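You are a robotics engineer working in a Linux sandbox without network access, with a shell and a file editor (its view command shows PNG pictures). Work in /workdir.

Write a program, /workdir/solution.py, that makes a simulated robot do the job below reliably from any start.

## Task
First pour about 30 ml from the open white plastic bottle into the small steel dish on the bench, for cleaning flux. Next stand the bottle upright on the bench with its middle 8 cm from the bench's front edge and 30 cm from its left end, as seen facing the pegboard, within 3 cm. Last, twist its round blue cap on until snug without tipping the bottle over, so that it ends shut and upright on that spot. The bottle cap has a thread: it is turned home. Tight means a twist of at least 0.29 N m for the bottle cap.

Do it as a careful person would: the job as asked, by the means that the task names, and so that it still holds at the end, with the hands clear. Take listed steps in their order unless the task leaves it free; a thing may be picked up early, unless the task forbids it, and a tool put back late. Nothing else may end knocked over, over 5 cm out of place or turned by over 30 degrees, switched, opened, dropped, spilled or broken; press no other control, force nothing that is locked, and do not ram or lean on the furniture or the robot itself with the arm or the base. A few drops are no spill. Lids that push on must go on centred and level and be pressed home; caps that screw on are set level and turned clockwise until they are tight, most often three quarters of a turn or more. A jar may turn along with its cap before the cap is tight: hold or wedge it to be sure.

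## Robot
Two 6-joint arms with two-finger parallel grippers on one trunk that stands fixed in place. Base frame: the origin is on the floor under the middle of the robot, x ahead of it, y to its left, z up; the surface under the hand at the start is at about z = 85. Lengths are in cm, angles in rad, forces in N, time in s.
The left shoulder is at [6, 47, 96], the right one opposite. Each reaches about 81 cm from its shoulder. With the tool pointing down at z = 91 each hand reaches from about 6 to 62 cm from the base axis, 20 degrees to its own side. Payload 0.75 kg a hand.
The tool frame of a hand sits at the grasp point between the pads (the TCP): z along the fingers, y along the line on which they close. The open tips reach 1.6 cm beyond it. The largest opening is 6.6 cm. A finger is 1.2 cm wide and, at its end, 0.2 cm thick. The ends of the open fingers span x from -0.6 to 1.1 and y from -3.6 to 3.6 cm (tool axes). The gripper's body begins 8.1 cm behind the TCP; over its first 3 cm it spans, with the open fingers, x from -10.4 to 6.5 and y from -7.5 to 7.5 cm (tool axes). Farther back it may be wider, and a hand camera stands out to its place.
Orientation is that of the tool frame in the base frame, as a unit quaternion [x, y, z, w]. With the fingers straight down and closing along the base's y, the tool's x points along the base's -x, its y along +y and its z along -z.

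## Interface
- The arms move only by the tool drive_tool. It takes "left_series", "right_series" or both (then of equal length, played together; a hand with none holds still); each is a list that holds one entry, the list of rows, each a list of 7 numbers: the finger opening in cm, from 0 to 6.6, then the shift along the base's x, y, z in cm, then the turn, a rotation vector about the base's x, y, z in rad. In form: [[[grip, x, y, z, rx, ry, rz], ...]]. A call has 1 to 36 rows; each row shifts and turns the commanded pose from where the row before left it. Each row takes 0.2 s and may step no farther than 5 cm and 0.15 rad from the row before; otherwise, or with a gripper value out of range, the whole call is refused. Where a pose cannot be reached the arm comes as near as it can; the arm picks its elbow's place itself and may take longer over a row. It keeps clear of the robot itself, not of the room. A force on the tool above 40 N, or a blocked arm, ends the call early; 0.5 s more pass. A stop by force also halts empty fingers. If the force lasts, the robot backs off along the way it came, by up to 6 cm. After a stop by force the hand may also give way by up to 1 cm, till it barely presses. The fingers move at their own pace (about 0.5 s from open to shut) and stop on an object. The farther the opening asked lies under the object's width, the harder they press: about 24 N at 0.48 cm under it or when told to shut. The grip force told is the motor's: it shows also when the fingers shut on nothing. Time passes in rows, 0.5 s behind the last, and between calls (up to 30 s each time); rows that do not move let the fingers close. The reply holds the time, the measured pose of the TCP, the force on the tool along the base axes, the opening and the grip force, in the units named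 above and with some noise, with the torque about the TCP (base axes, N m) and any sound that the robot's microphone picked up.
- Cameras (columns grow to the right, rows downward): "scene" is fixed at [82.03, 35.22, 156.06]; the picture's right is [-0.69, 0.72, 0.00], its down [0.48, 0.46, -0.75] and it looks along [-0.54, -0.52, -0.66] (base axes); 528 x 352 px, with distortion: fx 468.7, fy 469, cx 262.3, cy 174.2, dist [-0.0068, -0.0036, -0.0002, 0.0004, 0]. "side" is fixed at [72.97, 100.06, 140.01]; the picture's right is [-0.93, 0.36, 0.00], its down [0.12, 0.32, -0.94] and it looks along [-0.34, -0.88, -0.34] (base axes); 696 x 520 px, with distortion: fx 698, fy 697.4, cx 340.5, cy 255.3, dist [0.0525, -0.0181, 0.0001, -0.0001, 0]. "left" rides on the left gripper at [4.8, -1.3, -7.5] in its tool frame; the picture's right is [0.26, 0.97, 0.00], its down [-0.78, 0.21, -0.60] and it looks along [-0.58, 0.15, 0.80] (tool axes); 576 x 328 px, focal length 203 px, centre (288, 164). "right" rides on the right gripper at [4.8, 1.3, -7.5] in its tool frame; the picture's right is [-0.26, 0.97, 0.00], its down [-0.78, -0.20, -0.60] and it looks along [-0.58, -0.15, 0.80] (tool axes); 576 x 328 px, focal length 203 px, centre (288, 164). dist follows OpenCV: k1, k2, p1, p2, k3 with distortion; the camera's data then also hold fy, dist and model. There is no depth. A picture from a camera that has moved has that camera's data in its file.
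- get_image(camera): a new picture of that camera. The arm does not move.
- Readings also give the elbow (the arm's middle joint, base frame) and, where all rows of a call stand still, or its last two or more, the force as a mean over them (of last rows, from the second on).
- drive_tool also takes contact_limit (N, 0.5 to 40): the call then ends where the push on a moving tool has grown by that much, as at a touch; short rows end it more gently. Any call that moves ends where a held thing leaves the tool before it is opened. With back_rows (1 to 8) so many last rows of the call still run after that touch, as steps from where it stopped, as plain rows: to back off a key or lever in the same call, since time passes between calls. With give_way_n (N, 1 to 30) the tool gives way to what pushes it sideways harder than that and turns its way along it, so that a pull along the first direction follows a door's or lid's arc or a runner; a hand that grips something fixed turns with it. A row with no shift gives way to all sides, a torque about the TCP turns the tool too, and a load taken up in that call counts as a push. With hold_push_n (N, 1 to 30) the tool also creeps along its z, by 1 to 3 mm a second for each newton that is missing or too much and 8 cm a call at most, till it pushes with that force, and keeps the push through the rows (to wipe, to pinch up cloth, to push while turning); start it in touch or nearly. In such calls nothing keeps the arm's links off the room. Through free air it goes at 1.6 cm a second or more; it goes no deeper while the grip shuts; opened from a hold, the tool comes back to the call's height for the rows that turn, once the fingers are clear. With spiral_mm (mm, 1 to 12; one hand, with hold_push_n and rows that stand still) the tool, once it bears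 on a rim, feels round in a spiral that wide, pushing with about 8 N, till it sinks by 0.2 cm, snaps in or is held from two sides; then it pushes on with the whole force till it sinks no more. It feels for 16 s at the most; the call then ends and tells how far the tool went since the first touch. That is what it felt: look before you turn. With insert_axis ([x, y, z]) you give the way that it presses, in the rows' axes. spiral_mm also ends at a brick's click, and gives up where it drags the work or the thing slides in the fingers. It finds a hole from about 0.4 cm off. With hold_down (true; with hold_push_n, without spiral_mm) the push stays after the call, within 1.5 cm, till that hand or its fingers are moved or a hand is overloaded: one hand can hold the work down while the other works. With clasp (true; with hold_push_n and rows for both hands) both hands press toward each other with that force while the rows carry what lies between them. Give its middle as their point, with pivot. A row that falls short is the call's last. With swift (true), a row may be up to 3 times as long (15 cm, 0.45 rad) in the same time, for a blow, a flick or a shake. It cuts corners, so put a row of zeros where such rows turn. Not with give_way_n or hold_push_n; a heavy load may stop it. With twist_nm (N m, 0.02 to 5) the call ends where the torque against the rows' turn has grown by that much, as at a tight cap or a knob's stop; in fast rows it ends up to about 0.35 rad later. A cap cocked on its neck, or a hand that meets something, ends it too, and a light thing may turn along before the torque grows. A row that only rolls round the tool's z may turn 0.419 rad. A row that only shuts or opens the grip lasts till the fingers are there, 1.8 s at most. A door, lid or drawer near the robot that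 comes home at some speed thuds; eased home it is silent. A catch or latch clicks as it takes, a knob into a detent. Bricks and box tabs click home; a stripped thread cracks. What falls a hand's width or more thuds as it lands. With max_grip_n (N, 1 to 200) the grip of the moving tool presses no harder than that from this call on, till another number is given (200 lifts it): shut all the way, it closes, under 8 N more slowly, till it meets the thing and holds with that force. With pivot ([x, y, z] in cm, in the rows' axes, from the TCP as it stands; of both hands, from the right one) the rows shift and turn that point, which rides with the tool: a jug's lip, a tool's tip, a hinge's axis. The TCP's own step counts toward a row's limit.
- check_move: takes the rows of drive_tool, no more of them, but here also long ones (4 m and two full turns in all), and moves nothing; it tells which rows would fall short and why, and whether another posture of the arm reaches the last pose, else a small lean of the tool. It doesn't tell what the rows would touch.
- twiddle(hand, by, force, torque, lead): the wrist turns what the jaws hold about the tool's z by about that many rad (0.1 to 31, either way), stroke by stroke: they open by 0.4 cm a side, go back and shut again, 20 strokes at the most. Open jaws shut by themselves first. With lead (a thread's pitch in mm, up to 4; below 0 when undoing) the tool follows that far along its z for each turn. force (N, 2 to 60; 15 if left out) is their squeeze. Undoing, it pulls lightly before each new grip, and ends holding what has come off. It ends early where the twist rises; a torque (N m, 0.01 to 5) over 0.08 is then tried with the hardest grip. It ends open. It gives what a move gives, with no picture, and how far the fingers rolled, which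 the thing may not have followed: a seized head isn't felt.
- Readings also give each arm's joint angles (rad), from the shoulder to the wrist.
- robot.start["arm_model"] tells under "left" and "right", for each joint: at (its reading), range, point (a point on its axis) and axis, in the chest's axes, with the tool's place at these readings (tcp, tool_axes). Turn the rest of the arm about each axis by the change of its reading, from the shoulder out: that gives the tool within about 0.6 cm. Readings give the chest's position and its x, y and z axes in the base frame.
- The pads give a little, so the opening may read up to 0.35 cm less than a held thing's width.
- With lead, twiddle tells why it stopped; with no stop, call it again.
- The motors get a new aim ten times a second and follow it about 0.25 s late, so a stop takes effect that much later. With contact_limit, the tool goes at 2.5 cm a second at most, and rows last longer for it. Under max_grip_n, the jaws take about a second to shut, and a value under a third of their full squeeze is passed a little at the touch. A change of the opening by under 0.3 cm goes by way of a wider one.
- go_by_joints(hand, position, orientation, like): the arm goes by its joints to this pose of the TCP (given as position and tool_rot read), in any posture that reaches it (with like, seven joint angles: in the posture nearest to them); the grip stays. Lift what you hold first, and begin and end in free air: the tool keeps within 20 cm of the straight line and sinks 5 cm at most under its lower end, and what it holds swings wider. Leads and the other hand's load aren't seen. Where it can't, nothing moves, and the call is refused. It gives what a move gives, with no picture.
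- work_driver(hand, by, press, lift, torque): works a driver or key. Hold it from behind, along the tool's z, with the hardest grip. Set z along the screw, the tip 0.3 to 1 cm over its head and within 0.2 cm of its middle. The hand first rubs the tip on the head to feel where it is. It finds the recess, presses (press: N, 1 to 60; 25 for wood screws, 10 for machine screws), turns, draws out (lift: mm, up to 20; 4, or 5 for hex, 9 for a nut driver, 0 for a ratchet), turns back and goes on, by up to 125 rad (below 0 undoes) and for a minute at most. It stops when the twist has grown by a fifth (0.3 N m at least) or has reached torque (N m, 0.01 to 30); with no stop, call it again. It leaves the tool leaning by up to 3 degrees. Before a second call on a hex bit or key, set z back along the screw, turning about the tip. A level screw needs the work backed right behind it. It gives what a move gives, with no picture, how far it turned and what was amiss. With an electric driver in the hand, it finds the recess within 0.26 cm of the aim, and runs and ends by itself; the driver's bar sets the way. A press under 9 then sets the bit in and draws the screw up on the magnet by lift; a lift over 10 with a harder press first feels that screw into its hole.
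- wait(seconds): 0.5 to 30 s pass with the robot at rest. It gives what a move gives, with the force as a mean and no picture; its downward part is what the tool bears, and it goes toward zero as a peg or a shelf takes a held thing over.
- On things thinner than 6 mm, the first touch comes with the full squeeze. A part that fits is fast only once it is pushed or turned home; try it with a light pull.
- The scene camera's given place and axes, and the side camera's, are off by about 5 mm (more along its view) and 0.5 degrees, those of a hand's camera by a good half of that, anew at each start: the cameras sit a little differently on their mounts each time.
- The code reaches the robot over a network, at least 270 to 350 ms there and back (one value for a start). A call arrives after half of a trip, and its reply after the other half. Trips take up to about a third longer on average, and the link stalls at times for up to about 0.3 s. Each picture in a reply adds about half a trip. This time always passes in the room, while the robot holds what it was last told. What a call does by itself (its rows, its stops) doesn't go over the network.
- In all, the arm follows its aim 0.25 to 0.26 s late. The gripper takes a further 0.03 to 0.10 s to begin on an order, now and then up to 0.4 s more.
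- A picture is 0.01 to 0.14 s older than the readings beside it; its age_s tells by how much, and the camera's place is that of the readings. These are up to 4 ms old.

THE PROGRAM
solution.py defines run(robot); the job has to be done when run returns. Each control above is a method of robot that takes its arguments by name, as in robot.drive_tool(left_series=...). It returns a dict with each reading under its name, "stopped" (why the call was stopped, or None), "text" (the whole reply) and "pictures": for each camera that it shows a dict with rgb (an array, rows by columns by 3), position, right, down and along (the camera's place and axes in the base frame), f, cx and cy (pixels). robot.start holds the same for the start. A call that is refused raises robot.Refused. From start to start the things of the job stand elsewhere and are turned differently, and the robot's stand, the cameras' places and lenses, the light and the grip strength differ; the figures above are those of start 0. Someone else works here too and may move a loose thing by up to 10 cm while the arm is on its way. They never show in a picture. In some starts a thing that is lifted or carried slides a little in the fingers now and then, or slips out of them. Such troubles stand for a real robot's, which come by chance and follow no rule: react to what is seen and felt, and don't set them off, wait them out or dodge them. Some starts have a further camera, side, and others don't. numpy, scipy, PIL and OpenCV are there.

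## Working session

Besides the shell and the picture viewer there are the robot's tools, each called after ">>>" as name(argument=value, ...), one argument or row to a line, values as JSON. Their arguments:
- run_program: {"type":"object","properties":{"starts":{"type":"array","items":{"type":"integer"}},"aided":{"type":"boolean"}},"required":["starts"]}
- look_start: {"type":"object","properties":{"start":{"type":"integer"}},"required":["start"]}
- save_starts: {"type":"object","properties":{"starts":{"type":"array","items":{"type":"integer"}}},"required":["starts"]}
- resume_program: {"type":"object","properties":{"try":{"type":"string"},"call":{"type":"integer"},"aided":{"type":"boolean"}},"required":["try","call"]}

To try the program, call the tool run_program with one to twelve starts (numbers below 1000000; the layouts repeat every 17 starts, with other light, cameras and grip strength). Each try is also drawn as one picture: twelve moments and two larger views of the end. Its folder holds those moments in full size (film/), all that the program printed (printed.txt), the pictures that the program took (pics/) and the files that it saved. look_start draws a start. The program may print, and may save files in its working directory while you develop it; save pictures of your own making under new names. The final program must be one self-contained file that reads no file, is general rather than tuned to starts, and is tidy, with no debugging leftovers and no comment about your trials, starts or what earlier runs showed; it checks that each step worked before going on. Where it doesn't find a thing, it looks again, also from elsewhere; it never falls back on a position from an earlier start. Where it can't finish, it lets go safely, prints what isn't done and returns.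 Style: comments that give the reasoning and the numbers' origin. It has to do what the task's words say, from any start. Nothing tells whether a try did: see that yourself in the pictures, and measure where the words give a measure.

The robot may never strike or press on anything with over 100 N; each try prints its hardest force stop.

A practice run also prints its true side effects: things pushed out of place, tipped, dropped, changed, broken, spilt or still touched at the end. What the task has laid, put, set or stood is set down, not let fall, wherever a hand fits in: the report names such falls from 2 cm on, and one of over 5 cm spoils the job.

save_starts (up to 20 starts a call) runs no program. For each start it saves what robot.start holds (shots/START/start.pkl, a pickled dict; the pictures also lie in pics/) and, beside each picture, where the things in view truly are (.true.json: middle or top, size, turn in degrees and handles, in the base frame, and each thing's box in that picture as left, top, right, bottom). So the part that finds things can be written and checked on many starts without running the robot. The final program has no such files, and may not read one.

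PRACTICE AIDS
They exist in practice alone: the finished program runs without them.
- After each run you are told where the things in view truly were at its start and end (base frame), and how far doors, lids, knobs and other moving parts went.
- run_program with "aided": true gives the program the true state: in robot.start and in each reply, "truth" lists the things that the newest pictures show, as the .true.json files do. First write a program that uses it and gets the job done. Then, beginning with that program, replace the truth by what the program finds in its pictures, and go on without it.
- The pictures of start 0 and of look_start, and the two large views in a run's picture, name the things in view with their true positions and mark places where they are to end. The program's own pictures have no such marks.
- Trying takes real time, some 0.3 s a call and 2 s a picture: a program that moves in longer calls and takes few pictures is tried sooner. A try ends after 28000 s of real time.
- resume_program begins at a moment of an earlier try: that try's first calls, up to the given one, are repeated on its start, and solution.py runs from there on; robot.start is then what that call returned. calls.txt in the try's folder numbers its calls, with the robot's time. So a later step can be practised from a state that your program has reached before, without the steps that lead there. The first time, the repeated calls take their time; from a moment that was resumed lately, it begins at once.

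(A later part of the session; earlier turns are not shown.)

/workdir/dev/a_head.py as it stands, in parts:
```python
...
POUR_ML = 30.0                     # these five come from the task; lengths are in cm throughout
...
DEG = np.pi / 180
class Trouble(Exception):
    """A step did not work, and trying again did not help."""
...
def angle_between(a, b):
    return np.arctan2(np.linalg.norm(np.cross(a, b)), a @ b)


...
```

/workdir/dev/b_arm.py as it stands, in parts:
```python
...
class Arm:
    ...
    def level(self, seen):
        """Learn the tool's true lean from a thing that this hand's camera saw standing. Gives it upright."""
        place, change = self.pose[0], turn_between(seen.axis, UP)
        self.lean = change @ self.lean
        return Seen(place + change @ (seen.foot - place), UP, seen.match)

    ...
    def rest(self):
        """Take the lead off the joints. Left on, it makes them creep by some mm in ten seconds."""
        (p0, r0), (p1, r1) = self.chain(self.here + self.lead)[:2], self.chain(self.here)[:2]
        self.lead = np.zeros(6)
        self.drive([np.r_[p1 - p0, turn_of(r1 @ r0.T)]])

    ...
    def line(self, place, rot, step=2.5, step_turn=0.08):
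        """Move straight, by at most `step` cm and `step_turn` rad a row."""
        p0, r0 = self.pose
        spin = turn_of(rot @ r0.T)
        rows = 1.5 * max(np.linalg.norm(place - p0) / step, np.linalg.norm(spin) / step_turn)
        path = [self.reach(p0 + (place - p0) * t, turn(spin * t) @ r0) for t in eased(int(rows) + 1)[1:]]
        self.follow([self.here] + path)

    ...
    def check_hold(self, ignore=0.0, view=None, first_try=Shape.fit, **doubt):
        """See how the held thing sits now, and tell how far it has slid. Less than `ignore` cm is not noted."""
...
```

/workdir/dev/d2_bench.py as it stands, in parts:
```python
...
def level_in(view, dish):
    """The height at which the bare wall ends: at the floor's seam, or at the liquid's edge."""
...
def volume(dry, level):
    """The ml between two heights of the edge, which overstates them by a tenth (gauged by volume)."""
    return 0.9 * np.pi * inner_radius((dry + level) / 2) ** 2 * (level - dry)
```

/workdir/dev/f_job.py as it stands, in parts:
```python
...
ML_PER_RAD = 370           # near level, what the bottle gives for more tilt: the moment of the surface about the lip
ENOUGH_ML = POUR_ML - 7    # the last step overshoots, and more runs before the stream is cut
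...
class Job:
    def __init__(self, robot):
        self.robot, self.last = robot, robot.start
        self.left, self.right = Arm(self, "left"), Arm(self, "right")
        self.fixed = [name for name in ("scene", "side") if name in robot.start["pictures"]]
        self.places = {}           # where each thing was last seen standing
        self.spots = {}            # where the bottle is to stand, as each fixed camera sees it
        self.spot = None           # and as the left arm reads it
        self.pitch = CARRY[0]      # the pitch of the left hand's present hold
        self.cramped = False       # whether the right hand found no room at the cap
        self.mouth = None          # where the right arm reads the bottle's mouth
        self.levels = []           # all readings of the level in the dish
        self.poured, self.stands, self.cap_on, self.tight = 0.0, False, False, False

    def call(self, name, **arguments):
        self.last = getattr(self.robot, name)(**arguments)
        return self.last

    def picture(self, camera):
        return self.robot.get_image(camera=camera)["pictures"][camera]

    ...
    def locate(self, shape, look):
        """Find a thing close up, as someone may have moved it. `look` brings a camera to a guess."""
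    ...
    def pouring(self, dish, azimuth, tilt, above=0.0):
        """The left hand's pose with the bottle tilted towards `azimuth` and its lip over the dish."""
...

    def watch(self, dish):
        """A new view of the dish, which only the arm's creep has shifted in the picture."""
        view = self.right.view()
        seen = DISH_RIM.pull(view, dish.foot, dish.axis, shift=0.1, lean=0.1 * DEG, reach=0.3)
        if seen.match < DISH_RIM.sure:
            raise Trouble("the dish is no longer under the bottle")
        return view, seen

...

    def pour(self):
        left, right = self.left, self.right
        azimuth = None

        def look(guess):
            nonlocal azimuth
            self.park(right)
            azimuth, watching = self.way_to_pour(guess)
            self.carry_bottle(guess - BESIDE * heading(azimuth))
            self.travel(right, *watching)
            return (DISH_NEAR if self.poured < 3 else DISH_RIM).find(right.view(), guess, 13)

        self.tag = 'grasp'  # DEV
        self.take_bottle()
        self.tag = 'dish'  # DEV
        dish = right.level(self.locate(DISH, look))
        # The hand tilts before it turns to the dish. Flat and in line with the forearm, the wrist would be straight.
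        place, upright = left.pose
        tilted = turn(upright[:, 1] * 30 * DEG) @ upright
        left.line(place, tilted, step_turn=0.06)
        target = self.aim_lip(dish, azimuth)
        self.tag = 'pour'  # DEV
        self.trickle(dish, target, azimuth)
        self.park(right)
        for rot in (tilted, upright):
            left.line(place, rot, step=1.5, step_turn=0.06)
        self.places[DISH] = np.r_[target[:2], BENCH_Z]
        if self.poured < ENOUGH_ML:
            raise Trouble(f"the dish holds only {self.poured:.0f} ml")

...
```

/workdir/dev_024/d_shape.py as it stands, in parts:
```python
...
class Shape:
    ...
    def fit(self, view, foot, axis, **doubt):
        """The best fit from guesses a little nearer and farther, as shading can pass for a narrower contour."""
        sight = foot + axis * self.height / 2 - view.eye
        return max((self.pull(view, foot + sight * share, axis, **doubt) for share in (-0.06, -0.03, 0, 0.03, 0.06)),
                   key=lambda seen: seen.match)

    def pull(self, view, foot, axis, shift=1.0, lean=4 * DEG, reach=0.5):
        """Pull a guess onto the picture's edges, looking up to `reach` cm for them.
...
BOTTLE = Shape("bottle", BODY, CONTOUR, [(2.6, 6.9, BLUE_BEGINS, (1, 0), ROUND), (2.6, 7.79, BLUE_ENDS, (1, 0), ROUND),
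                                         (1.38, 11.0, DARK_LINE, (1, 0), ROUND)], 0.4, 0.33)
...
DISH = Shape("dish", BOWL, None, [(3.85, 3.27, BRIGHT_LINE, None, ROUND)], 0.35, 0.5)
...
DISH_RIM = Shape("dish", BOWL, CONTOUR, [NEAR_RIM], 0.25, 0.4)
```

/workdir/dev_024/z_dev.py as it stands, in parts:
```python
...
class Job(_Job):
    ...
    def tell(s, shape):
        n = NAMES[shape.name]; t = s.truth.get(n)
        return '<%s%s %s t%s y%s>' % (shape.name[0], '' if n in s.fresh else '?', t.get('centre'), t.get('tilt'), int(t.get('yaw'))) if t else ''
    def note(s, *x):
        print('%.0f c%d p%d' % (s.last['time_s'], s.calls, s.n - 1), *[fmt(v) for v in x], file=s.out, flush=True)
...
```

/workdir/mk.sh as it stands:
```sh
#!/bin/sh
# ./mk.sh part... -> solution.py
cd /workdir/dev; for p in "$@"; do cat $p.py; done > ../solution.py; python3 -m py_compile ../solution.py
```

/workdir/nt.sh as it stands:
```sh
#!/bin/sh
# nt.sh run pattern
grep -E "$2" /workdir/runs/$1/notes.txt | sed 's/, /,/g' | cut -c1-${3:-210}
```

View /tmp/a.png

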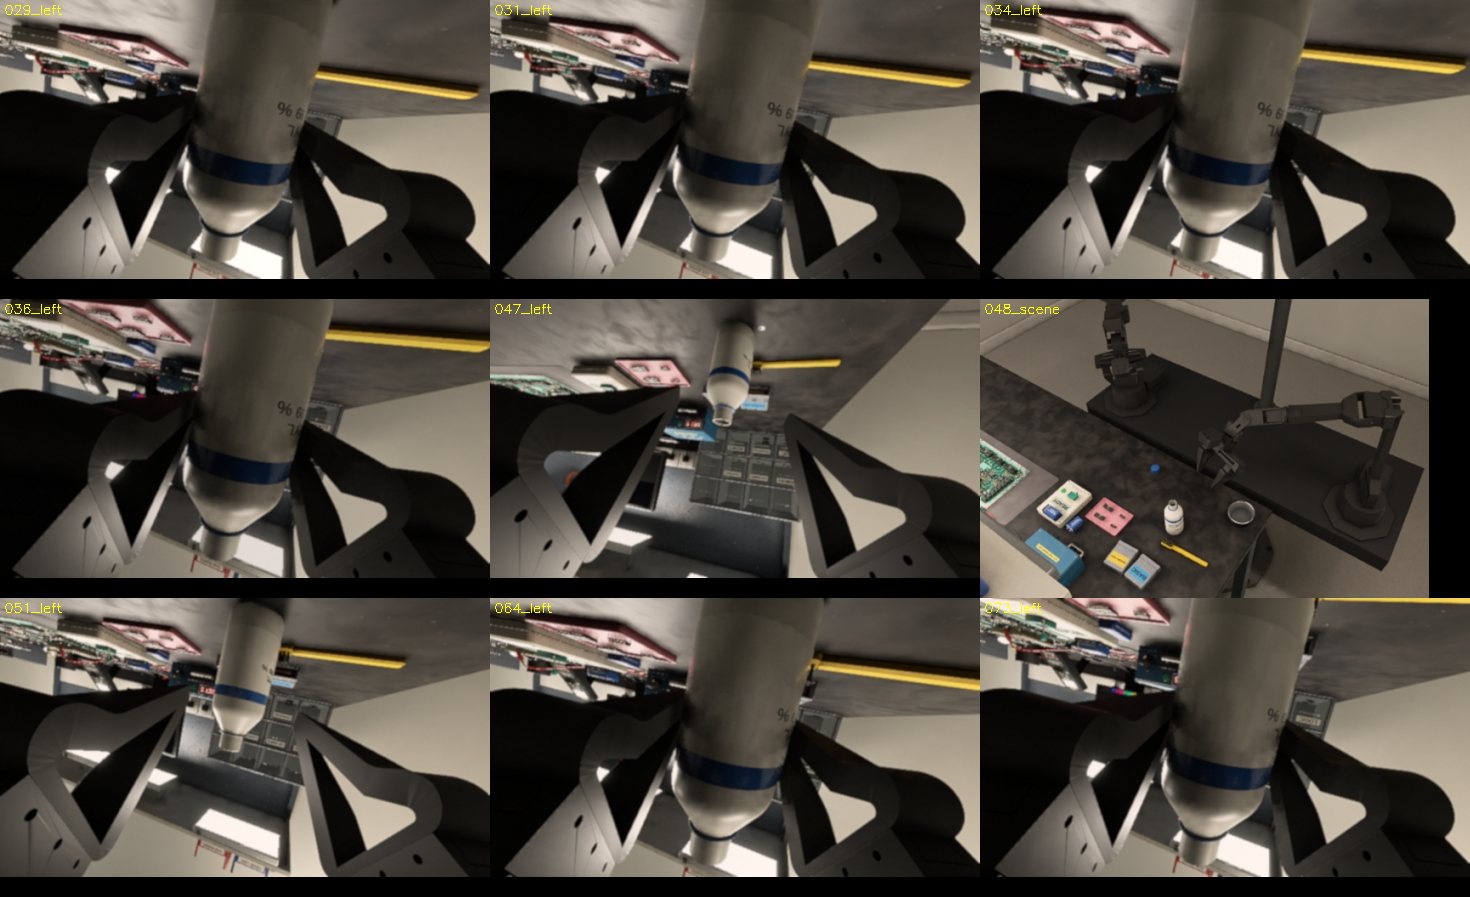

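```bash
cd /workdir; cat dev/y_gauge.py; mkdir -p dev/bak039; cp dev/a_head.py dev/b_arm.py dev/c_view.py dev/d_shape.py dev/d2_bench.py dev/f_job.py dev/z_dev.py dev/bak039/
python3 - <<'E'
import sys; sys.path.insert(0,'dev'); from sub import sub
s=open('dev/f_job.py').read()
a=s.index('    def watch(self, dish):'); b=s.index('    def pour(self):')
new='''    def watch(self):
        """A new view of the dish, which only the arm's creep has shifted in the picture."""
        view = self.right.view()
        self.dish = DISH_RIM.pull(view, self.dish.foot, self.dish.axis, shift=0.1, lean=0.1 * DEG, reach=0.3)
        if self.dish.match < DISH_RIM.sure:
            raise Trouble("the dish is no longer under the bottle")
        return view

    def aim_lip(self, azimuth):
        """Where the dish stands by the left arm's readings, which differ from the right's by up to 3 cm.

        The right camera sees both the dish and the bottle, tilted too little to pour.
        """
        left = self.left
        target = np.r_[self.dish.foot[:2], self.places[BOTTLE][2]]
        for above in (2.5, 1.0):
            left.line(*self.pouring(target, azimuth, 64 * DEG, above), step=1.5, step_turn=0.06)
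            left.rest()
            left.check_hold(ignore=0.3)
            view, dish, carried = self.watch(), self.dish, left.carried
            shifts = [dish.foot - target + np.array(step) for step in product((-2, -1, 0, 1, 2), (-2, -1, 0, 1, 2), (-0.7, 0.7))]
            seen = max((BOTTLE.pull(view, carried.foot + shift, carried.axis) for shift in shifts), key=lambda s: s.match)
            seen = BOTTLE.fit(view, seen.foot, seen.axis)
            self.note(' lip', dish.foot, dish.match, carried.foot + BOTTLE.height * carried.axis, seen.foot + BOTTLE.height * seen.axis, seen.match, np.arccos(seen.axis @ dish.axis) / DEG, np.arccos(carried.axis[2]) / DEG, self.tell(BOTTLE), self.tell(DISH))  # DEV
            if seen.match < 0.5 * BOTTLE.sure or angle_between(seen.axis, carried.axis) > 12 * DEG:     # the hands hide half of it
                raise Trouble("the bottle cannot be made out over the dish")
            target = dish.foot + carried.foot - seen.foot + BOTTLE.height * (carried.axis - seen.axis)
        return target

    def gauge(self, looks):
        """Read how much the dish holds. Several looks outvote a glint on the liquid's edge."""
        for _ in range(looks):
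            view = self.watch()
            self.levels.append(level_in(view, self.dish))
        dry = np.median(self.levels[:6])       # the first three tilts are too steep for anything to flow
        self.poured = volume(dry, np.median(self.levels[-looks:]))

    def trickle(self, target, azimuth, tilt, most, cut_at):
        """Tilt on by small steps from `tilt` to `most`, till the dish holds `cut_at` ml. Gives the tilt reached."""
        left = self.left
        try:
            while self.poured < cut_at and tilt < most:
                left.line(*self.pouring(target, azimuth, tilt), step=1, step_turn=0.03)
                left.rest()
                left.check_hold(ignore=0.5)
                self.gauge(looks=1)
                self.note(' tilt', tilt / DEG, np.arccos(left.carried.axis[2]) / DEG, self.levels[-1], self.poured, self.dish.match, self.tell(BOTTLE))  # DEV
                # Half of what is missing, but enough to keep the stream from dying and dribbling.
                tilt += np.clip(0.5 * (POUR_ML - self.poured) / ML_PER_RAD, 0.4 * DEG, 1.4 * DEG)
        finally:
            if left.held:
                left.line(*self.pouring(target, azimuth, 60 * DEG, 1), step=1.5)       # briskly, to cut the stream off
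        self.call("wait", seconds=1.5)
        self.gauge(looks=3)
        self.note(' poured', self.poured, *self.levels[-3:], 'dry', *self.levels[:6])  # DEV
        return tilt

'''
open('dev/f_job.py','w').write(s[:a]+new+s[b:])
sub('dev/f_job.py',[
('''        dish = right.level(self.locate(DISH, look))
''','''        self.dish = right.level(self.locate(DISH, look))
'''),
('''        target = self.aim_lip(dish, azimuth)
''','''        target = self.aim_lip(azimuth)
'''),
('''        self.trickle(dish, target, azimuth)
''','''        self.gauge(looks=3)
        tilt = self.trickle(target, azimuth, 71 * DEG, 95 * DEG, ENOUGH_ML)
        if self.poured < 0.85 * POUR_ML:
            # Little ran after the cut. The top-up stops a degree beyond, lest a misread level overfill the dish.
            self.trickle(target, azimuth, tilt - 3.5 * DEG, tilt + DEG, POUR_ML - 3)
'''),
('''        self.levels = []           # all readings of the level in the dish
''','''        self.dish = None           # the dish, as the right camera last saw it
        self.levels = []           # all readings of the level in it
'''),
])
E
grep -n "dish" dev/f_job.py | sed -n 1,80p | grep -v DEV | cut -c1-150 | tail -32
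```

```text
def run(robot):
    job = Job(robot)
    for _ in range(3):
        try:
            job.survey()
            job.pour()
            break
        except Trouble as trouble:
            print(trouble)
            if 'holds only' in str(trouble):
                break
            job.let_go()
    print('estimate %.1f' % job.poured)
    left = job.left
    left.rise(7)
    best = None
    for x, y, az in product((30, 35, 40, 45), range(-15, 41, 5), range(-100, 30, 10)):
        place = np.array([x, y, 101.0])
        if apart(place, job.places[DISH]) < 19 or y > job.spot[1] + 45: continue
        q = left.solve(place, aim(az * DEG, 14 * DEG))
        if q is None or abs(q[5]) < 0.6: continue
        m = min(left.ease([(place, aim(az * DEG, 14 * DEG))]), 0.3) * 40 - apart(place, left.pose[0]) / 5 - abs(q - left.here).max()
        if best is None or m > best[0]: best = m, place, az, q
    _, place, az, q = best
    left.swing(q)
    left.roll(np.sign(q[5]) * 3.0, step=0.1)
    robot.wait(seconds=25)
    print('emptied at', place, np.round(left.carried.axis, 2))
270:        ring = [dish + (BESIDE + 1) * heading(k * np.pi / 6) for k in range(12)]
277:            unsafe = np.hypot(x - dish[0], y - dish[1]) < BESIDE - 1
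326:    def pouring(self, dish, azimuth, tilt, above=0.0):
327:        """The left hand's pose with the bottle tilted towards `azimuth` and its lip over the dish."""
334:        lip = dish + UP * height - 0.4 * ahead
338:    def way_to_pour(self, dish):
343:            return [self.pouring(dish, azimuth, tilt * DEG, above) for tilt, above in ((30, 2), (65, 2.5), (72, 0), (95, 0))]
349:            return dish + UP * 1.5 - distance * aim(azimuth, 39 * DEG)[:, 2] - rot @ right.camera, rot
357:        radial = left.azimuth_to(dish)
360:        best = max(product(right.azimuth_to(dish) + np.arange(-45, 31, 15) * DEG, np.arange(50, 76, 6) * DEG,
364:            raise OutOfReach("the dish is out of reach")
368:        """A new view of the dish, which only the arm's creep has shifted in the picture."""
370:        self.dish = DISH_RIM.pull(view, self.dish.foot, self.dish.axis, shift=0.1, lean=0.1 * DEG, reach=0.3)
371:        if self.dish.match < DISH_RIM.sure:
372:            raise Trouble("the dish is no longer under the bottle")
376:        """Where the dish stands by the left arm's readings, which differ from the right's by up to 3 cm.
378:        The right camera sees both the dish and the bottle, tilted too little to pour.
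381:        target = np.r_[self.dish.foot[:2], self.places[BOTTLE][2]]
386:            view, dish, carried = self.watch(), self.dish, left.carried
387:            shifts = [dish.foot - target + np.array(step) for step in product((-2, -1, 0, 1, 2), (-2, -1, 0, 1, 2), (-0.7, 0.7))]
392:                raise Trouble("the bottle cannot be made out over the dish")
393:            target = dish.foot + carried.foot - seen.foot + BOTTLE.height * (carried.axis - seen.axis)
397:        """Read how much the dish holds. Several looks outvote a glint on the liquid's edge."""
400:            self.levels.append(level_in(view, self.dish))
405:        """Tilt on by small steps from `tilt` to `most`, till the dish holds `cut_at` ml. Gives the tilt reached."""
439:        self.dish = right.level(self.locate(DISH, look))
440:        # The hand tilts before it turns to the dish. Flat and in line with the forearm, the wrist would be straight.
449:            # Little ran after the cut. The top-up stops a degree beyond, lest a misread level overfill the dish.
456:            raise Trouble(f"the dish holds only {self.poured:.0f} ml")
461:        """The spot itself, or a place up to 1.5 cm from it if the dish or the right arm's reach asks for that."""
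472:            raise Trouble("the dish is on the bottle's spot")
812:    undone = {"pouring 30 ml into the dish": job.poured >= ENOUGH_ML, "standing the bottle on its spot": job.stands,
```

```bash
cd /workdir; printf '\n\nENOUGH_ML = 15\n' > dev/y_short.py; ./mk.sh a_head c_view d_shape d2_bench b_arm f_job y_gauge y_short z_dev
```

```text
(no output)
```

>>> run_program(
  starts=[420,341,343,345,348,351],
  aided=true,
)

```text
start 420: the program ran to its end; ended at 253 s after 148 calls; force stops 0; side effects: alcohol tipped; spilled 89 ml or g; alcohol is still touched; something was spilt; picture: runs/040_start420/film.png
truly, at the start (base frame, cm): alcohol bottle middle [42.9, -9.6, 91.4], turned -93.0 degrees; steel dish middle [31.8, 4.2, 86.6], turned 174.0 degrees; bench left end top [41.0, 5.0, 85.0], turned -90.0 degrees; bottle cap middle [30.0, -15.0, 85.8], turned -90.0 degrees; tester socket lever middle [53.5, -26.0, 90.1], turned to 0.0 degrees (shut 0.0, open 85.0); windowed chip middle [50.3, -17.2, 85.9], turned -92.0 degrees; test key middle [54.2, -32.0, 87.8], slid to -0.0 (shut 0.0, open 0.2); flux brush middle [49.2, -0.1, 86.0], turned -86.0 degrees; spare memory chip middle [50.2, -11.5, 85.8], turned -95.0 degrees; chip tray middle [52.2, -15.0, 85.4], turned -90.0 degrees; windowed chip middle [54.1, -17.2, 85.9], turned -87.0 degrees; memory chip tester middle [56.8, -29.0, 87.2], turned -90.0 degrees; spare memory chip middle [54.2, -11.5, 85.8], turned -86.0 degrees; block battery middle [62.0, -28.0, 88.8], turned -90.0 degrees; block battery middle [60.2, -21.4, 85.8], turned -6.0 degrees; cartridge middle [60.9, 4.8, 86.0], turned -93.0 degrees
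truly, at the end (base frame, cm): alcohol bottle middle [29.4, 24.5, 102.1], turned 73.0 degrees; steel dish middle [31.8, 4.2, 86.6], turned 174.0 degrees; bench left end top [41.0, 5.0, 85.0], turned -90.0 degrees; bottle cap middle [30.0, -15.0, 85.8], turned -90.0 degrees; flux brush middle [49.2, -0.1, 86.0], turned -86.0 degrees; tester socket lever middle [53.5, -26.0, 90.1], turned to 0.0 degrees (shut 0.0, open 85.0); test key middle [54.2, -32.0, 87.8], slid to -0.0 (shut 0.0, open 0.2); windowed chip middle [50.3, -17.2, 85.9], turned -92.0 degrees; cartridge middle [60.9, 4.8, 86.0], turned -93.0 degrees; spare memory chip middle [50.2, -11.5, 85.8], turned -95.0 degrees; chip tray middle [52.2, -15.0, 85.4], turned -90.0 degrees; memory chip tester middle [56.8, -29.0, 87.2], turned -90.0 degrees; windowed chip middle [54.1, -17.2, 85.9], turned -87.0 degrees; cartridge middle [60.9, -2.7, 86.0], turned -85.0 degrees; spare memory chip middle [54.2, -11.5, 85.8], turned -86.0 degrees
truly, parts that move: tester socket lever turns from 0 (shut) to 85 (open) degrees: 0 at the start, 0 to 0 on the way, 0 at the end; test key slides from 0 (shut) to 2 (open) mm: -0 at the start, -0 to -0 on the way, -0 at the end; eraser timer dial turns from 0 (shut) to 270 (open) degrees: 0 at the start, 0 to 0 on the way, 0 at the end; eraser drawer slides from 0 (shut) to 85 (open) mm: 0 at the start, 0 to 0 on the way, 0 at the end
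estimate 32.3
emptied at [ 30.  25. 101.] [-0.65 -0.17 -0.74]

start 341: the program ran to its end; ended at 237 s after 133 calls; force stops 0; side effects: alcohol tipped; spilled 93 ml or g; alcohol is still touched; something was spilt; picture: runs/040_start341/film.png
truly, at the start (base frame, cm): alcohol bottle middle [41.1, 3.0, 91.4], turned -84.0 degrees; steel dish middle [42.1, 20.4, 86.6], turned 90.0 degrees; bench left end top [46.0, 5.0, 85.0], turned -90.0 degrees; bottle cap middle [35.0, -15.0, 85.8], turned -90.0 degrees; spare memory chip middle [55.2, -11.5, 85.8], turned -95.0 degrees; flux brush middle [54.2, 14.0, 86.0], turned -86.0 degrees; windowed chip middle [55.3, -17.2, 85.9], turned -92.0 degrees; chip tray middle [57.2, -15.0, 85.4], turned -90.0 degrees; spare memory chip middle [59.2, -11.5, 85.8], turned -86.0 degrees; windowed chip middle [59.1, -17.2, 85.9], turned -87.0 degrees; tester socket lever middle [58.5, -26.1, 90.1], turned to 0.0 degrees (shut 0.0, open 85.0); test key middle [59.2, -32.0, 87.8], slid to -0.0 (shut 0.0, open 0.2); cartridge middle [65.9, -2.7, 86.0], turned -85.0 degrees
truly, at the end (base frame, cm): alcohol bottle middle [30.6, 35.2, 102.1], turned 93.0 degrees; steel dish middle [42.1, 20.4, 86.6], turned 90.0 degrees; bench left end top [46.0, 5.0, 85.0], turned -90.0 degrees; bottle cap middle [35.0, -15.0, 85.8], turned -90.0 degrees; flux brush middle [54.2, 14.0, 86.0], turned -86.0 degrees; tester socket lever middle [58.5, -26.1, 90.1], turned to 0.0 degrees (shut 0.0, open 85.0); windowed chip middle [55.3, -17.2, 85.9], turned -92.0 degrees; test key middle [59.2, -32.0, 87.8], slid to -0.0 (shut 0.0, open 0.2)
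truly, parts that move: tester socket lever turns from 0 (shut) to 85 (open) degrees: 0 at the start, 0 to 0 on the way, 0 at the end; test key slides from 0 (shut) to 2 (open) mm: -0 at the start, -0 to -0 on the way, -0 at the end; eraser timer dial turns from 0 (shut) to 270 (open) degrees: 0 at the start, 0 to 0 on the way, 0 at the end
estimate 30.7
emptied at [ 30.  35. 101.] [-0.59 -0.35 -0.72]

start 343: the program ran to its end; ended at 239 s after 142 calls; force stops 0; side effects: alcohol tipped; spilled 86 ml or g; alcohol is still touched; something was spilt; picture: runs/040_start343/film.png
truly, at the start (base frame, cm): alcohol bottle middle [37.6, 8.4, 91.4], turned 119.0 degrees; steel dish middle [28.8, 20.5, 86.6], turned 87.0 degrees; bench left end top [41.0, 5.0, 85.0], turned -90.0 degrees; bottle cap middle [30.0, -15.0, 85.8], turned -90.0 degrees; spare memory chip middle [50.2, -11.5, 85.8], turned -95.0 degrees; flux brush middle [49.2, 11.1, 86.0], turned -86.0 degrees; windowed chip middle [50.3, -17.2, 85.9], turned -92.0 degrees; chip tray middle [52.2, -15.0, 85.4], turned -90.0 degrees; spare memory chip middle [54.2, -11.5, 85.8], turned -86.0 degrees; windowed chip middle [54.1, -17.2, 85.9], turned -87.0 degrees; tester socket lever middle [53.5, -26.1, 90.1], turned to 0.0 degrees (shut 0.0, open 85.0); cartridge middle [60.9, -2.7, 86.0], turned -85.0 degrees; test key middle [54.2, -32.0, 87.8], slid to -0.0 (shut 0.0, open 0.2); block battery middle [60.1, -21.4, 85.8], turned -6.0 degrees; memory chip tester middle [56.7, -29.0, 87.2], turned -90.0 degrees; cartridge middle [60.9, 4.8, 86.0], turned -93.0 degrees
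truly, at the end (base frame, cm): alcohol bottle middle [40.3, 39.9, 100.0], turned -103.0 degrees; steel dish middle [28.8, 20.5, 86.6], turned 87.0 degrees; bench left end top [41.0, 5.0, 85.0], turned -90.0 degrees; bottle cap middle [30.0, -15.0, 85.8], turned -90.0 degrees; flux brush middle [49.2, 11.1, 86.0], turned -86.0 degrees; tester socket lever middle [53.5, -26.1, 90.1], turned to 0.0 degrees (shut 0.0, open 85.0); test key middle [54.2, -32.0, 87.8], slid to -0.0 (shut 0.0, open 0.2); windowed chip middle [50.3, -17.2, 85.9], turned -92.0 degrees; spare memory chip middle [50.2, -11.5, 85.8], turned -95.0 degrees; chip tray middle [52.2, -15.0, 85.4], turned -90.0 degrees; memory chip tester middle [56.7, -29.0, 87.2], turned -90.0 degrees; windowed chip middle [54.1, -17.2, 85.9], turned -87.0 degrees; cartridge middle [60.9, 4.8, 86.0], turned -93.0 degrees; spare memory chip middle [54.2, -11.5, 85.8], turned -86.0 degrees; block battery middle [62.0, -28.1, 88.8], turned -90.0 degrees
truly, parts that move: tester socket lever turns from 0 (shut) to 85 (open) degrees: 0 at the start, 0 to 0 on the way, 0 at the end; test key slides from 0 (shut) to 2 (open) mm: -0 at the start, -0 to -0 on the way, -0 at the end; eraser drawer slides from 0 (shut) to 85 (open) mm: 0 at the start, 0 to 0 on the way, 0 at the end; eraser start key slides from 0 (shut) to 2 (open) mm: -0 at the start, -0 to -0 on the way, -0 at the end
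estimate 34.5
emptied at [ 40.  40. 101.] [-0.67 -0.36 -0.65]

start 345: the program ran to its end; ended at 215 s after 123 calls; force stops 0; side effects: alcohol tipped; spilled 92 ml or g; alcohol is still touched; something was spilt; picture: runs/040_start345/film.png
truly, at the start (base frame, cm): alcohol bottle middle [43.5, -7.2, 91.4], turned -175.0 degrees; steel dish middle [42.9, 14.8, 86.6], turned -78.0 degrees; bench left end top [41.0, 5.0, 85.0], turned -90.0 degrees; bottle cap middle [30.0, -15.0, 85.8], turned -90.0 degrees; windowed chip middle [50.3, -17.2, 85.9], turned -92.0 degrees; tester socket lever middle [53.5, -26.0, 90.1], turned to 0.0 degrees (shut 0.0, open 85.0); spare memory chip middle [50.2, -11.5, 85.8], turned -95.0 degrees; chip tray middle [52.2, -15.0, 85.4], turned -90.0 degrees; windowed chip middle [54.1, -17.2, 85.9], turned -87.0 degrees; spare memory chip middle [54.2, -11.5, 85.8], turned -86.0 degrees; flux brush middle [49.2, 1.1, 86.0], turned -86.0 degrees; test key middle [54.2, -32.0, 87.8], slid to -0.0 (shut 0.0, open 0.2); memory chip tester middle [56.8, -29.0, 87.2], turned -90.0 degrees; block battery middle [60.2, -21.4, 85.8], turned -6.0 degrees; block battery middle [62.0, -28.0, 88.8], turned -90.0 degrees; cartridge middle [60.9, -2.7, 86.0], turned -85.0 degrees
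truly, at the end (base frame, cm): alcohol bottle middle [29.5, 29.0, 103.0], turned 150.0 degrees; steel dish middle [42.9, 14.8, 86.6], turned -78.0 degrees; bench left end top [41.0, 5.0, 85.0], turned -90.0 degrees; bottle cap middle [30.0, -15.0, 85.8], turned -90.0 degrees; tester socket lever middle [53.5, -26.0, 90.1], turned to 0.0 degrees (shut 0.0, open 85.0); flux brush middle [49.2, 1.1, 86.0], turned -86.0 degrees; test key middle [54.2, -32.0, 87.8], slid to -0.0 (shut 0.0, open 0.2); windowed chip middle [50.3, -17.2, 85.9], turned -92.0 degrees; spare memory chip middle [50.2, -11.5, 85.8], turned -95.0 degrees; chip tray middle [52.2, -15.0, 85.4], turned -90.0 degrees; cartridge middle [60.9, 4.8, 86.0], turned -93.0 degrees; memory chip tester middle [56.8, -29.0, 87.2], turned -90.0 degrees; windowed chip middle [54.1, -17.2, 85.9], turned -87.0 degrees; spare memory chip middle [54.2, -11.5, 85.8], turned -86.0 degrees
truly, parts that move: tester socket lever turns from 0 (shut) to 85 (open) degrees: 0 at the start, 0 to 0 on the way, 0 at the end; test key slides from 0 (shut) to 2 (open) mm: -0 at the start, -0 to -0 on the way, -0 at the end; eraser timer dial turns from 0 (shut) to 270 (open) degrees: 0 at the start, 0 to 0 on the way, 0 at the end; eraser drawer slides from 0 (shut) to 85 (open) mm: 0 at the start, 0 to 0 on the way, 0 at the end; eraser start key slides from 0 (shut) to 2 (open) mm: -0 at the start, -0 to -0 on the way, -0 at the end
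estimate 27.1
emptied at [ 30.  30. 101.] [-0.63 -0.26 -0.73]

start 348: the program ran to its end; ended at 239 s after 140 calls; force stops 0; side effects: alcohol tipped; spilled 100 ml or g; alcohol is still touched; something was spilt; picture: runs/040_start348/film.png
truly, at the start (base frame, cm): alcohol bottle middle [31.2, 5.2, 91.4], turned -95.0 degrees; steel dish middle [31.4, 14.9, 86.6], turned -29.0 degrees; bench left end top [41.0, 0.0, 85.0], turned -90.0 degrees; bottle cap middle [30.0, -20.0, 85.8], turned -90.0 degrees; spare memory chip middle [50.2, -16.5, 85.8], turned -95.0 degrees; windowed chip middle [50.3, -22.2, 85.9], turned -92.0 degrees; chip tray middle [52.2, -20.0, 85.4], turned -90.0 degrees; tester socket lever middle [53.5, -31.0, 90.1], turned to 0.0 degrees (shut 0.0, open 85.0); spare memory chip middle [54.2, -16.5, 85.8], turned -86.0 degrees; windowed chip middle [54.1, -22.2, 85.9], turned -87.0 degrees; flux brush middle [49.2, 8.4, 86.0], turned -86.0 degrees; test key middle [54.2, -37.0, 87.8], slid to -0.0 (shut 0.0, open 0.2); memory chip tester middle [56.8, -34.0, 87.2], turned -90.0 degrees; block battery middle [60.2, -26.4, 85.8], turned -6.0 degrees; cartridge middle [60.9, -7.7, 86.0], turned -85.0 degrees; block battery middle [62.0, -33.0, 88.8], turned -90.0 degrees
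truly, at the end (base frame, cm): alcohol bottle middle [45.2, 30.7, 99.6], turned 104.0 degrees; steel dish middle [31.4, 14.9, 86.6], turned -29.0 degrees; bench left end top [41.0, 0.0, 85.0], turned -90.0 degrees; flux brush middle [49.2, 8.4, 86.0], turned -86.0 degrees; bottle cap middle [30.0, -20.0, 85.8], turned -90.0 degrees; cartridge middle [60.9, -0.2, 86.0], turned -93.0 degrees; tester socket lever middle [53.5, -31.0, 90.1], turned to 0.0 degrees (shut 0.0, open 85.0); windowed chip middle [50.3, -22.2, 85.9], turned -92.0 degrees; spare memory chip middle [50.2, -16.5, 85.8], turned -95.0 degrees; chip tray middle [52.2, -20.0, 85.4], turned -90.0 degrees; windowed chip middle [54.1, -22.2, 85.9], turned -87.0 degrees; memory chip tester middle [56.8, -34.0, 87.2], turned -90.0 degrees; spare memory chip middle [54.2, -16.5, 85.8], turned -86.0 degrees; cartridge middle [60.9, -7.7, 86.0], turned -85.0 degrees
truly, parts that move: tester socket lever turns from 0 (shut) to 85 (open) degrees: 0 at the start, 0 to 0 on the way, 0 at the end; test key slides from 0 (shut) to 2 (open) mm: -0 at the start, -0 to -0 on the way, -0 at the end
estimate 22.7
emptied at [ 45.  30. 101.] [-0.56 -0.36 -0.75]

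start 351: the program ran to its end; ended at 251 s after 141 calls; force stops 0; side effects: alcohol tipped; spilled 93 ml or g; alcohol is still touched; something was spilt; picture: runs/040_start351/film.png
truly, at the start (base frame, cm): alcohol bottle middle [41.5, 4.6, 91.4], turned 168.0 degrees; steel dish middle [29.9, 18.0, 86.6], turned -115.0 degrees; bench left end top [41.0, 5.0, 85.0], turned -90.0 degrees; bottle cap middle [30.0, -15.0, 85.8], turned -90.0 degrees; spare memory chip middle [50.2, -11.5, 85.8], turned -95.0 degrees; flux brush middle [49.2, 10.8, 86.0], turned -86.0 degrees; windowed chip middle [50.3, -17.2, 85.9], turned -92.0 degrees; chip tray middle [52.2, -15.0, 85.4], turned -90.0 degrees; spare memory chip middle [54.2, -11.5, 85.8], turned -86.0 degrees; windowed chip middle [54.1, -17.2, 85.9], turned -87.0 degrees; tester socket lever middle [53.5, -26.1, 90.1], turned to 0.0 degrees (shut 0.0, open 85.0); cartridge middle [60.9, -2.7, 86.0], turned -85.0 degrees; test key middle [54.2, -32.0, 87.8], slid to -0.0 (shut 0.0, open 0.2); cartridge middle [60.9, 4.8, 86.0], turned -93.0 degrees; block battery middle [60.1, -21.4, 85.8], turned -6.0 degrees; memory chip tester middle [56.7, -29.0, 87.2], turned -90.0 degrees
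truly, at the end (base frame, cm): alcohol bottle middle [40.6, 35.0, 99.8], turned 174.0 degrees; steel dish middle [29.9, 18.0, 86.6], turned -115.0 degrees; bench left end top [41.0, 5.0, 85.0], turned -90.0 degrees; bottle cap middle [30.0, -15.0, 85.8], turned -90.0 degrees; flux brush middle [49.2, 10.8, 86.0], turned -86.0 degrees; tester socket lever middle [53.5, -26.1, 90.1], turned to 0.0 degrees (shut 0.0, open 85.0); cartridge middle [60.9, 4.8, 86.0], turned -93.0 degrees; test key middle [54.2, -32.0, 87.8], slid to -0.0 (shut 0.0, open 0.2); windowed chip middle [50.3, -17.2, 85.9], turned -92.0 degrees; spare memory chip middle [50.2, -11.5, 85.8], turned -95.0 degrees; chip tray middle [52.2, -15.0, 85.4], turned -90.0 degrees; memory chip tester middle [56.7, -29.0, 87.2], turned -90.0 degrees; windowed chip middle [54.1, -17.2, 85.9], turned -87.0 degrees
truly, parts that move: tester socket lever turns from 0 (shut) to 85 (open) degrees: 0 at the start, 0 to 0 on the way, 0 at the end; test key slides from 0 (shut) to 2 (open) mm: -0 at the start, -0 to -0 on the way, -0 at the end; eraser drawer slides from 0 (shut) to 85 (open) mm: 0 at the start, 0 to 0 on the way, 0 at the end; eraser timer dial turns from 0 (shut) to 270 (open) degrees: 0 at the start, 0 to 0 on the way, 0 at the end; eraser start key slides from 0 (shut) to 2 (open) mm: -0 at the start, -0 to -0 on the way, -0 at the end
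the bottle slides in the left hand
estimate 27.1
emptied at [ 40.  35. 101.] [-0.66 -0.37 -0.65]
```

```bash
cd /workdir; for s in 420 341 343 345 348 351; do echo "== $s"; grep -E " tilt | poured " runs/040_start$s/notes.txt | awk '{ if ($4=="tilt") { if ($5>78) printf "%s(%s):%.0f ", $5,$6,$8 } else { print ""; $1=$2=$3=""; print } }'; done
```

```text
== 420
79.4(79.28):-1 80.8(80.8):0 82.2(82.03):2 83.6(83.56):13 84.92(84.86):20 
   poured 25.06 1.26 1.26 1.26 dry 0.39 0.36 0.36 0.36 0.36 0.36
82.21(82.48):21 82.93(83.08):21 83.65(83.5):21 84.38(84.27):22 84.96(85.11):23 85.48(85.28):26 85.88(85.83):28 
   poured 32.28 1.5 1.5 1.5 dry 0.39 0.36 0.36 0.36 0.36 0.36
== 341
79.4(79.8):13 80.71(80.27):16 
   poured 24.38 1.29 1.29 1.29 dry 0.42 0.42 0.45 0.42 0.42 0.45
78.26(79.02):23 78.83(78.44):23 79.33(79.66):23 79.84(79.97):23 80.41(80.43):23 80.91(81.07):25 81.31(81.14):28 
   poured 30.71 1.5 1.5 1.5 dry 0.42 0.42 0.45 0.42 0.42 0.45
== 343
79.4(79.3):-1 80.8(80.83):2 82.2(82.4):13 83.51(83.25):19 
   poured 22.7 1.26 1.29 1.26 dry 0.48 0.45 0.48 0.45 0.42 0.42
80.84(81.99):24 81.34(80.82):19 82.18(82.53):20 82.95(83.02):23 83.51(83.64):23 84.08(84.09):26 84.48(84.48):29 
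   poured 34.55 1.65 1.65 1.65 dry 0.48 0.45 0.48 0.45 0.42 0.42
== 345
79.4(79.32):-1 80.8(80.68):-1 82.2(82.44):2 83.6(83.41):8 85.0(84.97):12 86.37(86.34):19 
   poured 27.07 1.38 1.38 1.38 dry 0.45 0.45 0.42 0.39 0.42 0.42
== 348
79.4(79.38):0 80.8(80.83):-1 82.2(82.17):5 83.6(83.79):5 85.0(84.91):17 
   poured 20.93 1.17 1.2 1.2 dry 0.45 0.45 0.45 0.45 0.42 0.42
82.54(83.27):20 83.31(83.35):19 84.15(84.21):20 84.92(84.6):20 85.69(86.02):20 86.46(86.33):17 
   poured 22.7 1.26 1.26 1.26 dry 0.45 0.45 0.45 0.45 0.42 0.42
== 351
79.4(79.23):-1 80.8(80.9):-1 82.2(81.97):-2 83.6(83.75):3 85.0(85.0):13 86.31(86.28):21 
   poured 27.07 1.38 1.38 1.38 dry 0.42 0.42 0.42 0.42 0.39 0.42
```

```bash
cd /workdir; ./nt.sh 040_start348 " tilt | poured |hold left" 140 | tail -24
```

```text
132 c81 p35   hold left [5.51,-0.08,2.74] [-0.9,0.01,-0.44] 0.62 slid 0.05 <b [26.8,20.1,91.7] t77 y-137>
132 c82 p36  tilt 79.4 79.38 0.45 0.0 0.68 <b [26.8,20.1,91.7] t77 y-137>
135 c85 p37   hold left [5.5,-0.08,2.76] [-0.9,0.01,-0.44] 0.61 slid 0.05 <b [27.0,20.2,91.6] t79 y-137>
135 c86 p38  tilt 80.8 80.83 0.42 -0.79 0.67 <b [27.0,20.2,91.6] t79 y-137>
139 c89 p39   hold left [5.48,-0.06,2.78] [-0.9,0.01,-0.44] 0.61 slid 0.09 <b [26.8,20.1,91.8] t80 y-138>
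139 c90 p40  tilt 82.2 82.17 0.63 4.82 0.66 <b [26.8,20.1,91.8] t80 y-138>
142 c93 p41   hold left [5.49,-0.06,2.77] [-0.9,0.01,-0.44] 0.62 slid 0.07 <b [26.9,20.1,91.9] t82 y-138>
142 c94 p42  tilt 83.6 83.79 0.63 4.82 0.67 <b [26.9,20.1,91.9] t82 y-138>
146 c97 p43   hold left [5.49,-0.06,2.77] [-0.9,0.01,-0.44] 0.62 slid 0.07 <b [26.9,20.1,92.0] t83 y-138>
146 c98 p44  tilt 85.0 84.91 1.05 16.57 0.65 <b [26.9,20.1,92.0] t83 y-138>
152 c103 p47  poured 20.93 1.17 1.2 1.2 dry 0.45 0.45 0.45 0.45 0.42 0.42
160 c106 p48   hold left [5.43,-0.06,3.01] [-0.88,0.0,-0.47] 0.64 slid 0.29 <b [26.7,20.3,91.3] t79 y-137>
160 c107 p49  tilt 82.54 83.27 1.17 20.05 0.64 <b [26.7,20.3,91.3] t79 y-137>
163 c110 p50   hold left [5.46,-0.07,2.98] [-0.88,0.0,-0.47] 0.63 slid 0.25 <b [26.8,20.1,92.0] t79 y-137>
163 c111 p51  tilt 83.31 83.35 1.14 19.17 0.66 <b [26.8,20.0,92.0] t79 y-137>
166 c114 p52   hold left [5.43,-0.06,3.0] [-0.88,0.0,-0.47] 0.63 slid 0.28 <b [26.9,20.2,91.8] t80 y-138>
166 c115 p53  tilt 84.15 84.21 1.17 20.05 0.64 <b [26.9,20.2,91.8] t80 y-138>
170 c118 p54   hold left [5.43,-0.04,3.01] [-0.88,0.0,-0.47] 0.63 slid 0.29 <b [26.8,20.2,92.0] t81 y-138>
170 c119 p55  tilt 84.92 84.6 1.17 20.05 0.65 <b [26.8,20.2,92.0] t81 y-138>
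173 c122 p56   hold left [5.45,-0.07,2.98] [-0.88,0.0,-0.47] 0.62 slid 0.26 <b [26.9,20.1,92.1] t82 y-138>
173 c123 p57  tilt 85.69 86.02 1.17 20.05 0.65 <b [26.9,20.1,92.1] t82 y-138>
176 c126 p58   hold left [5.41,-0.05,3.03] [-0.88,0.0,-0.47] 0.63 slid 0.31 <b [26.9,20.1,92.3] t82 y-138>
176 c127 p59  tilt 86.46 86.33 1.05 16.57 0.63 <b [26.9,20.1,92.3] t82 y-138>
182 c132 p62  poured 22.7 1.26 1.26 1.26 dry 0.45 0.45 0.45 0.45 0.42 0.42
```

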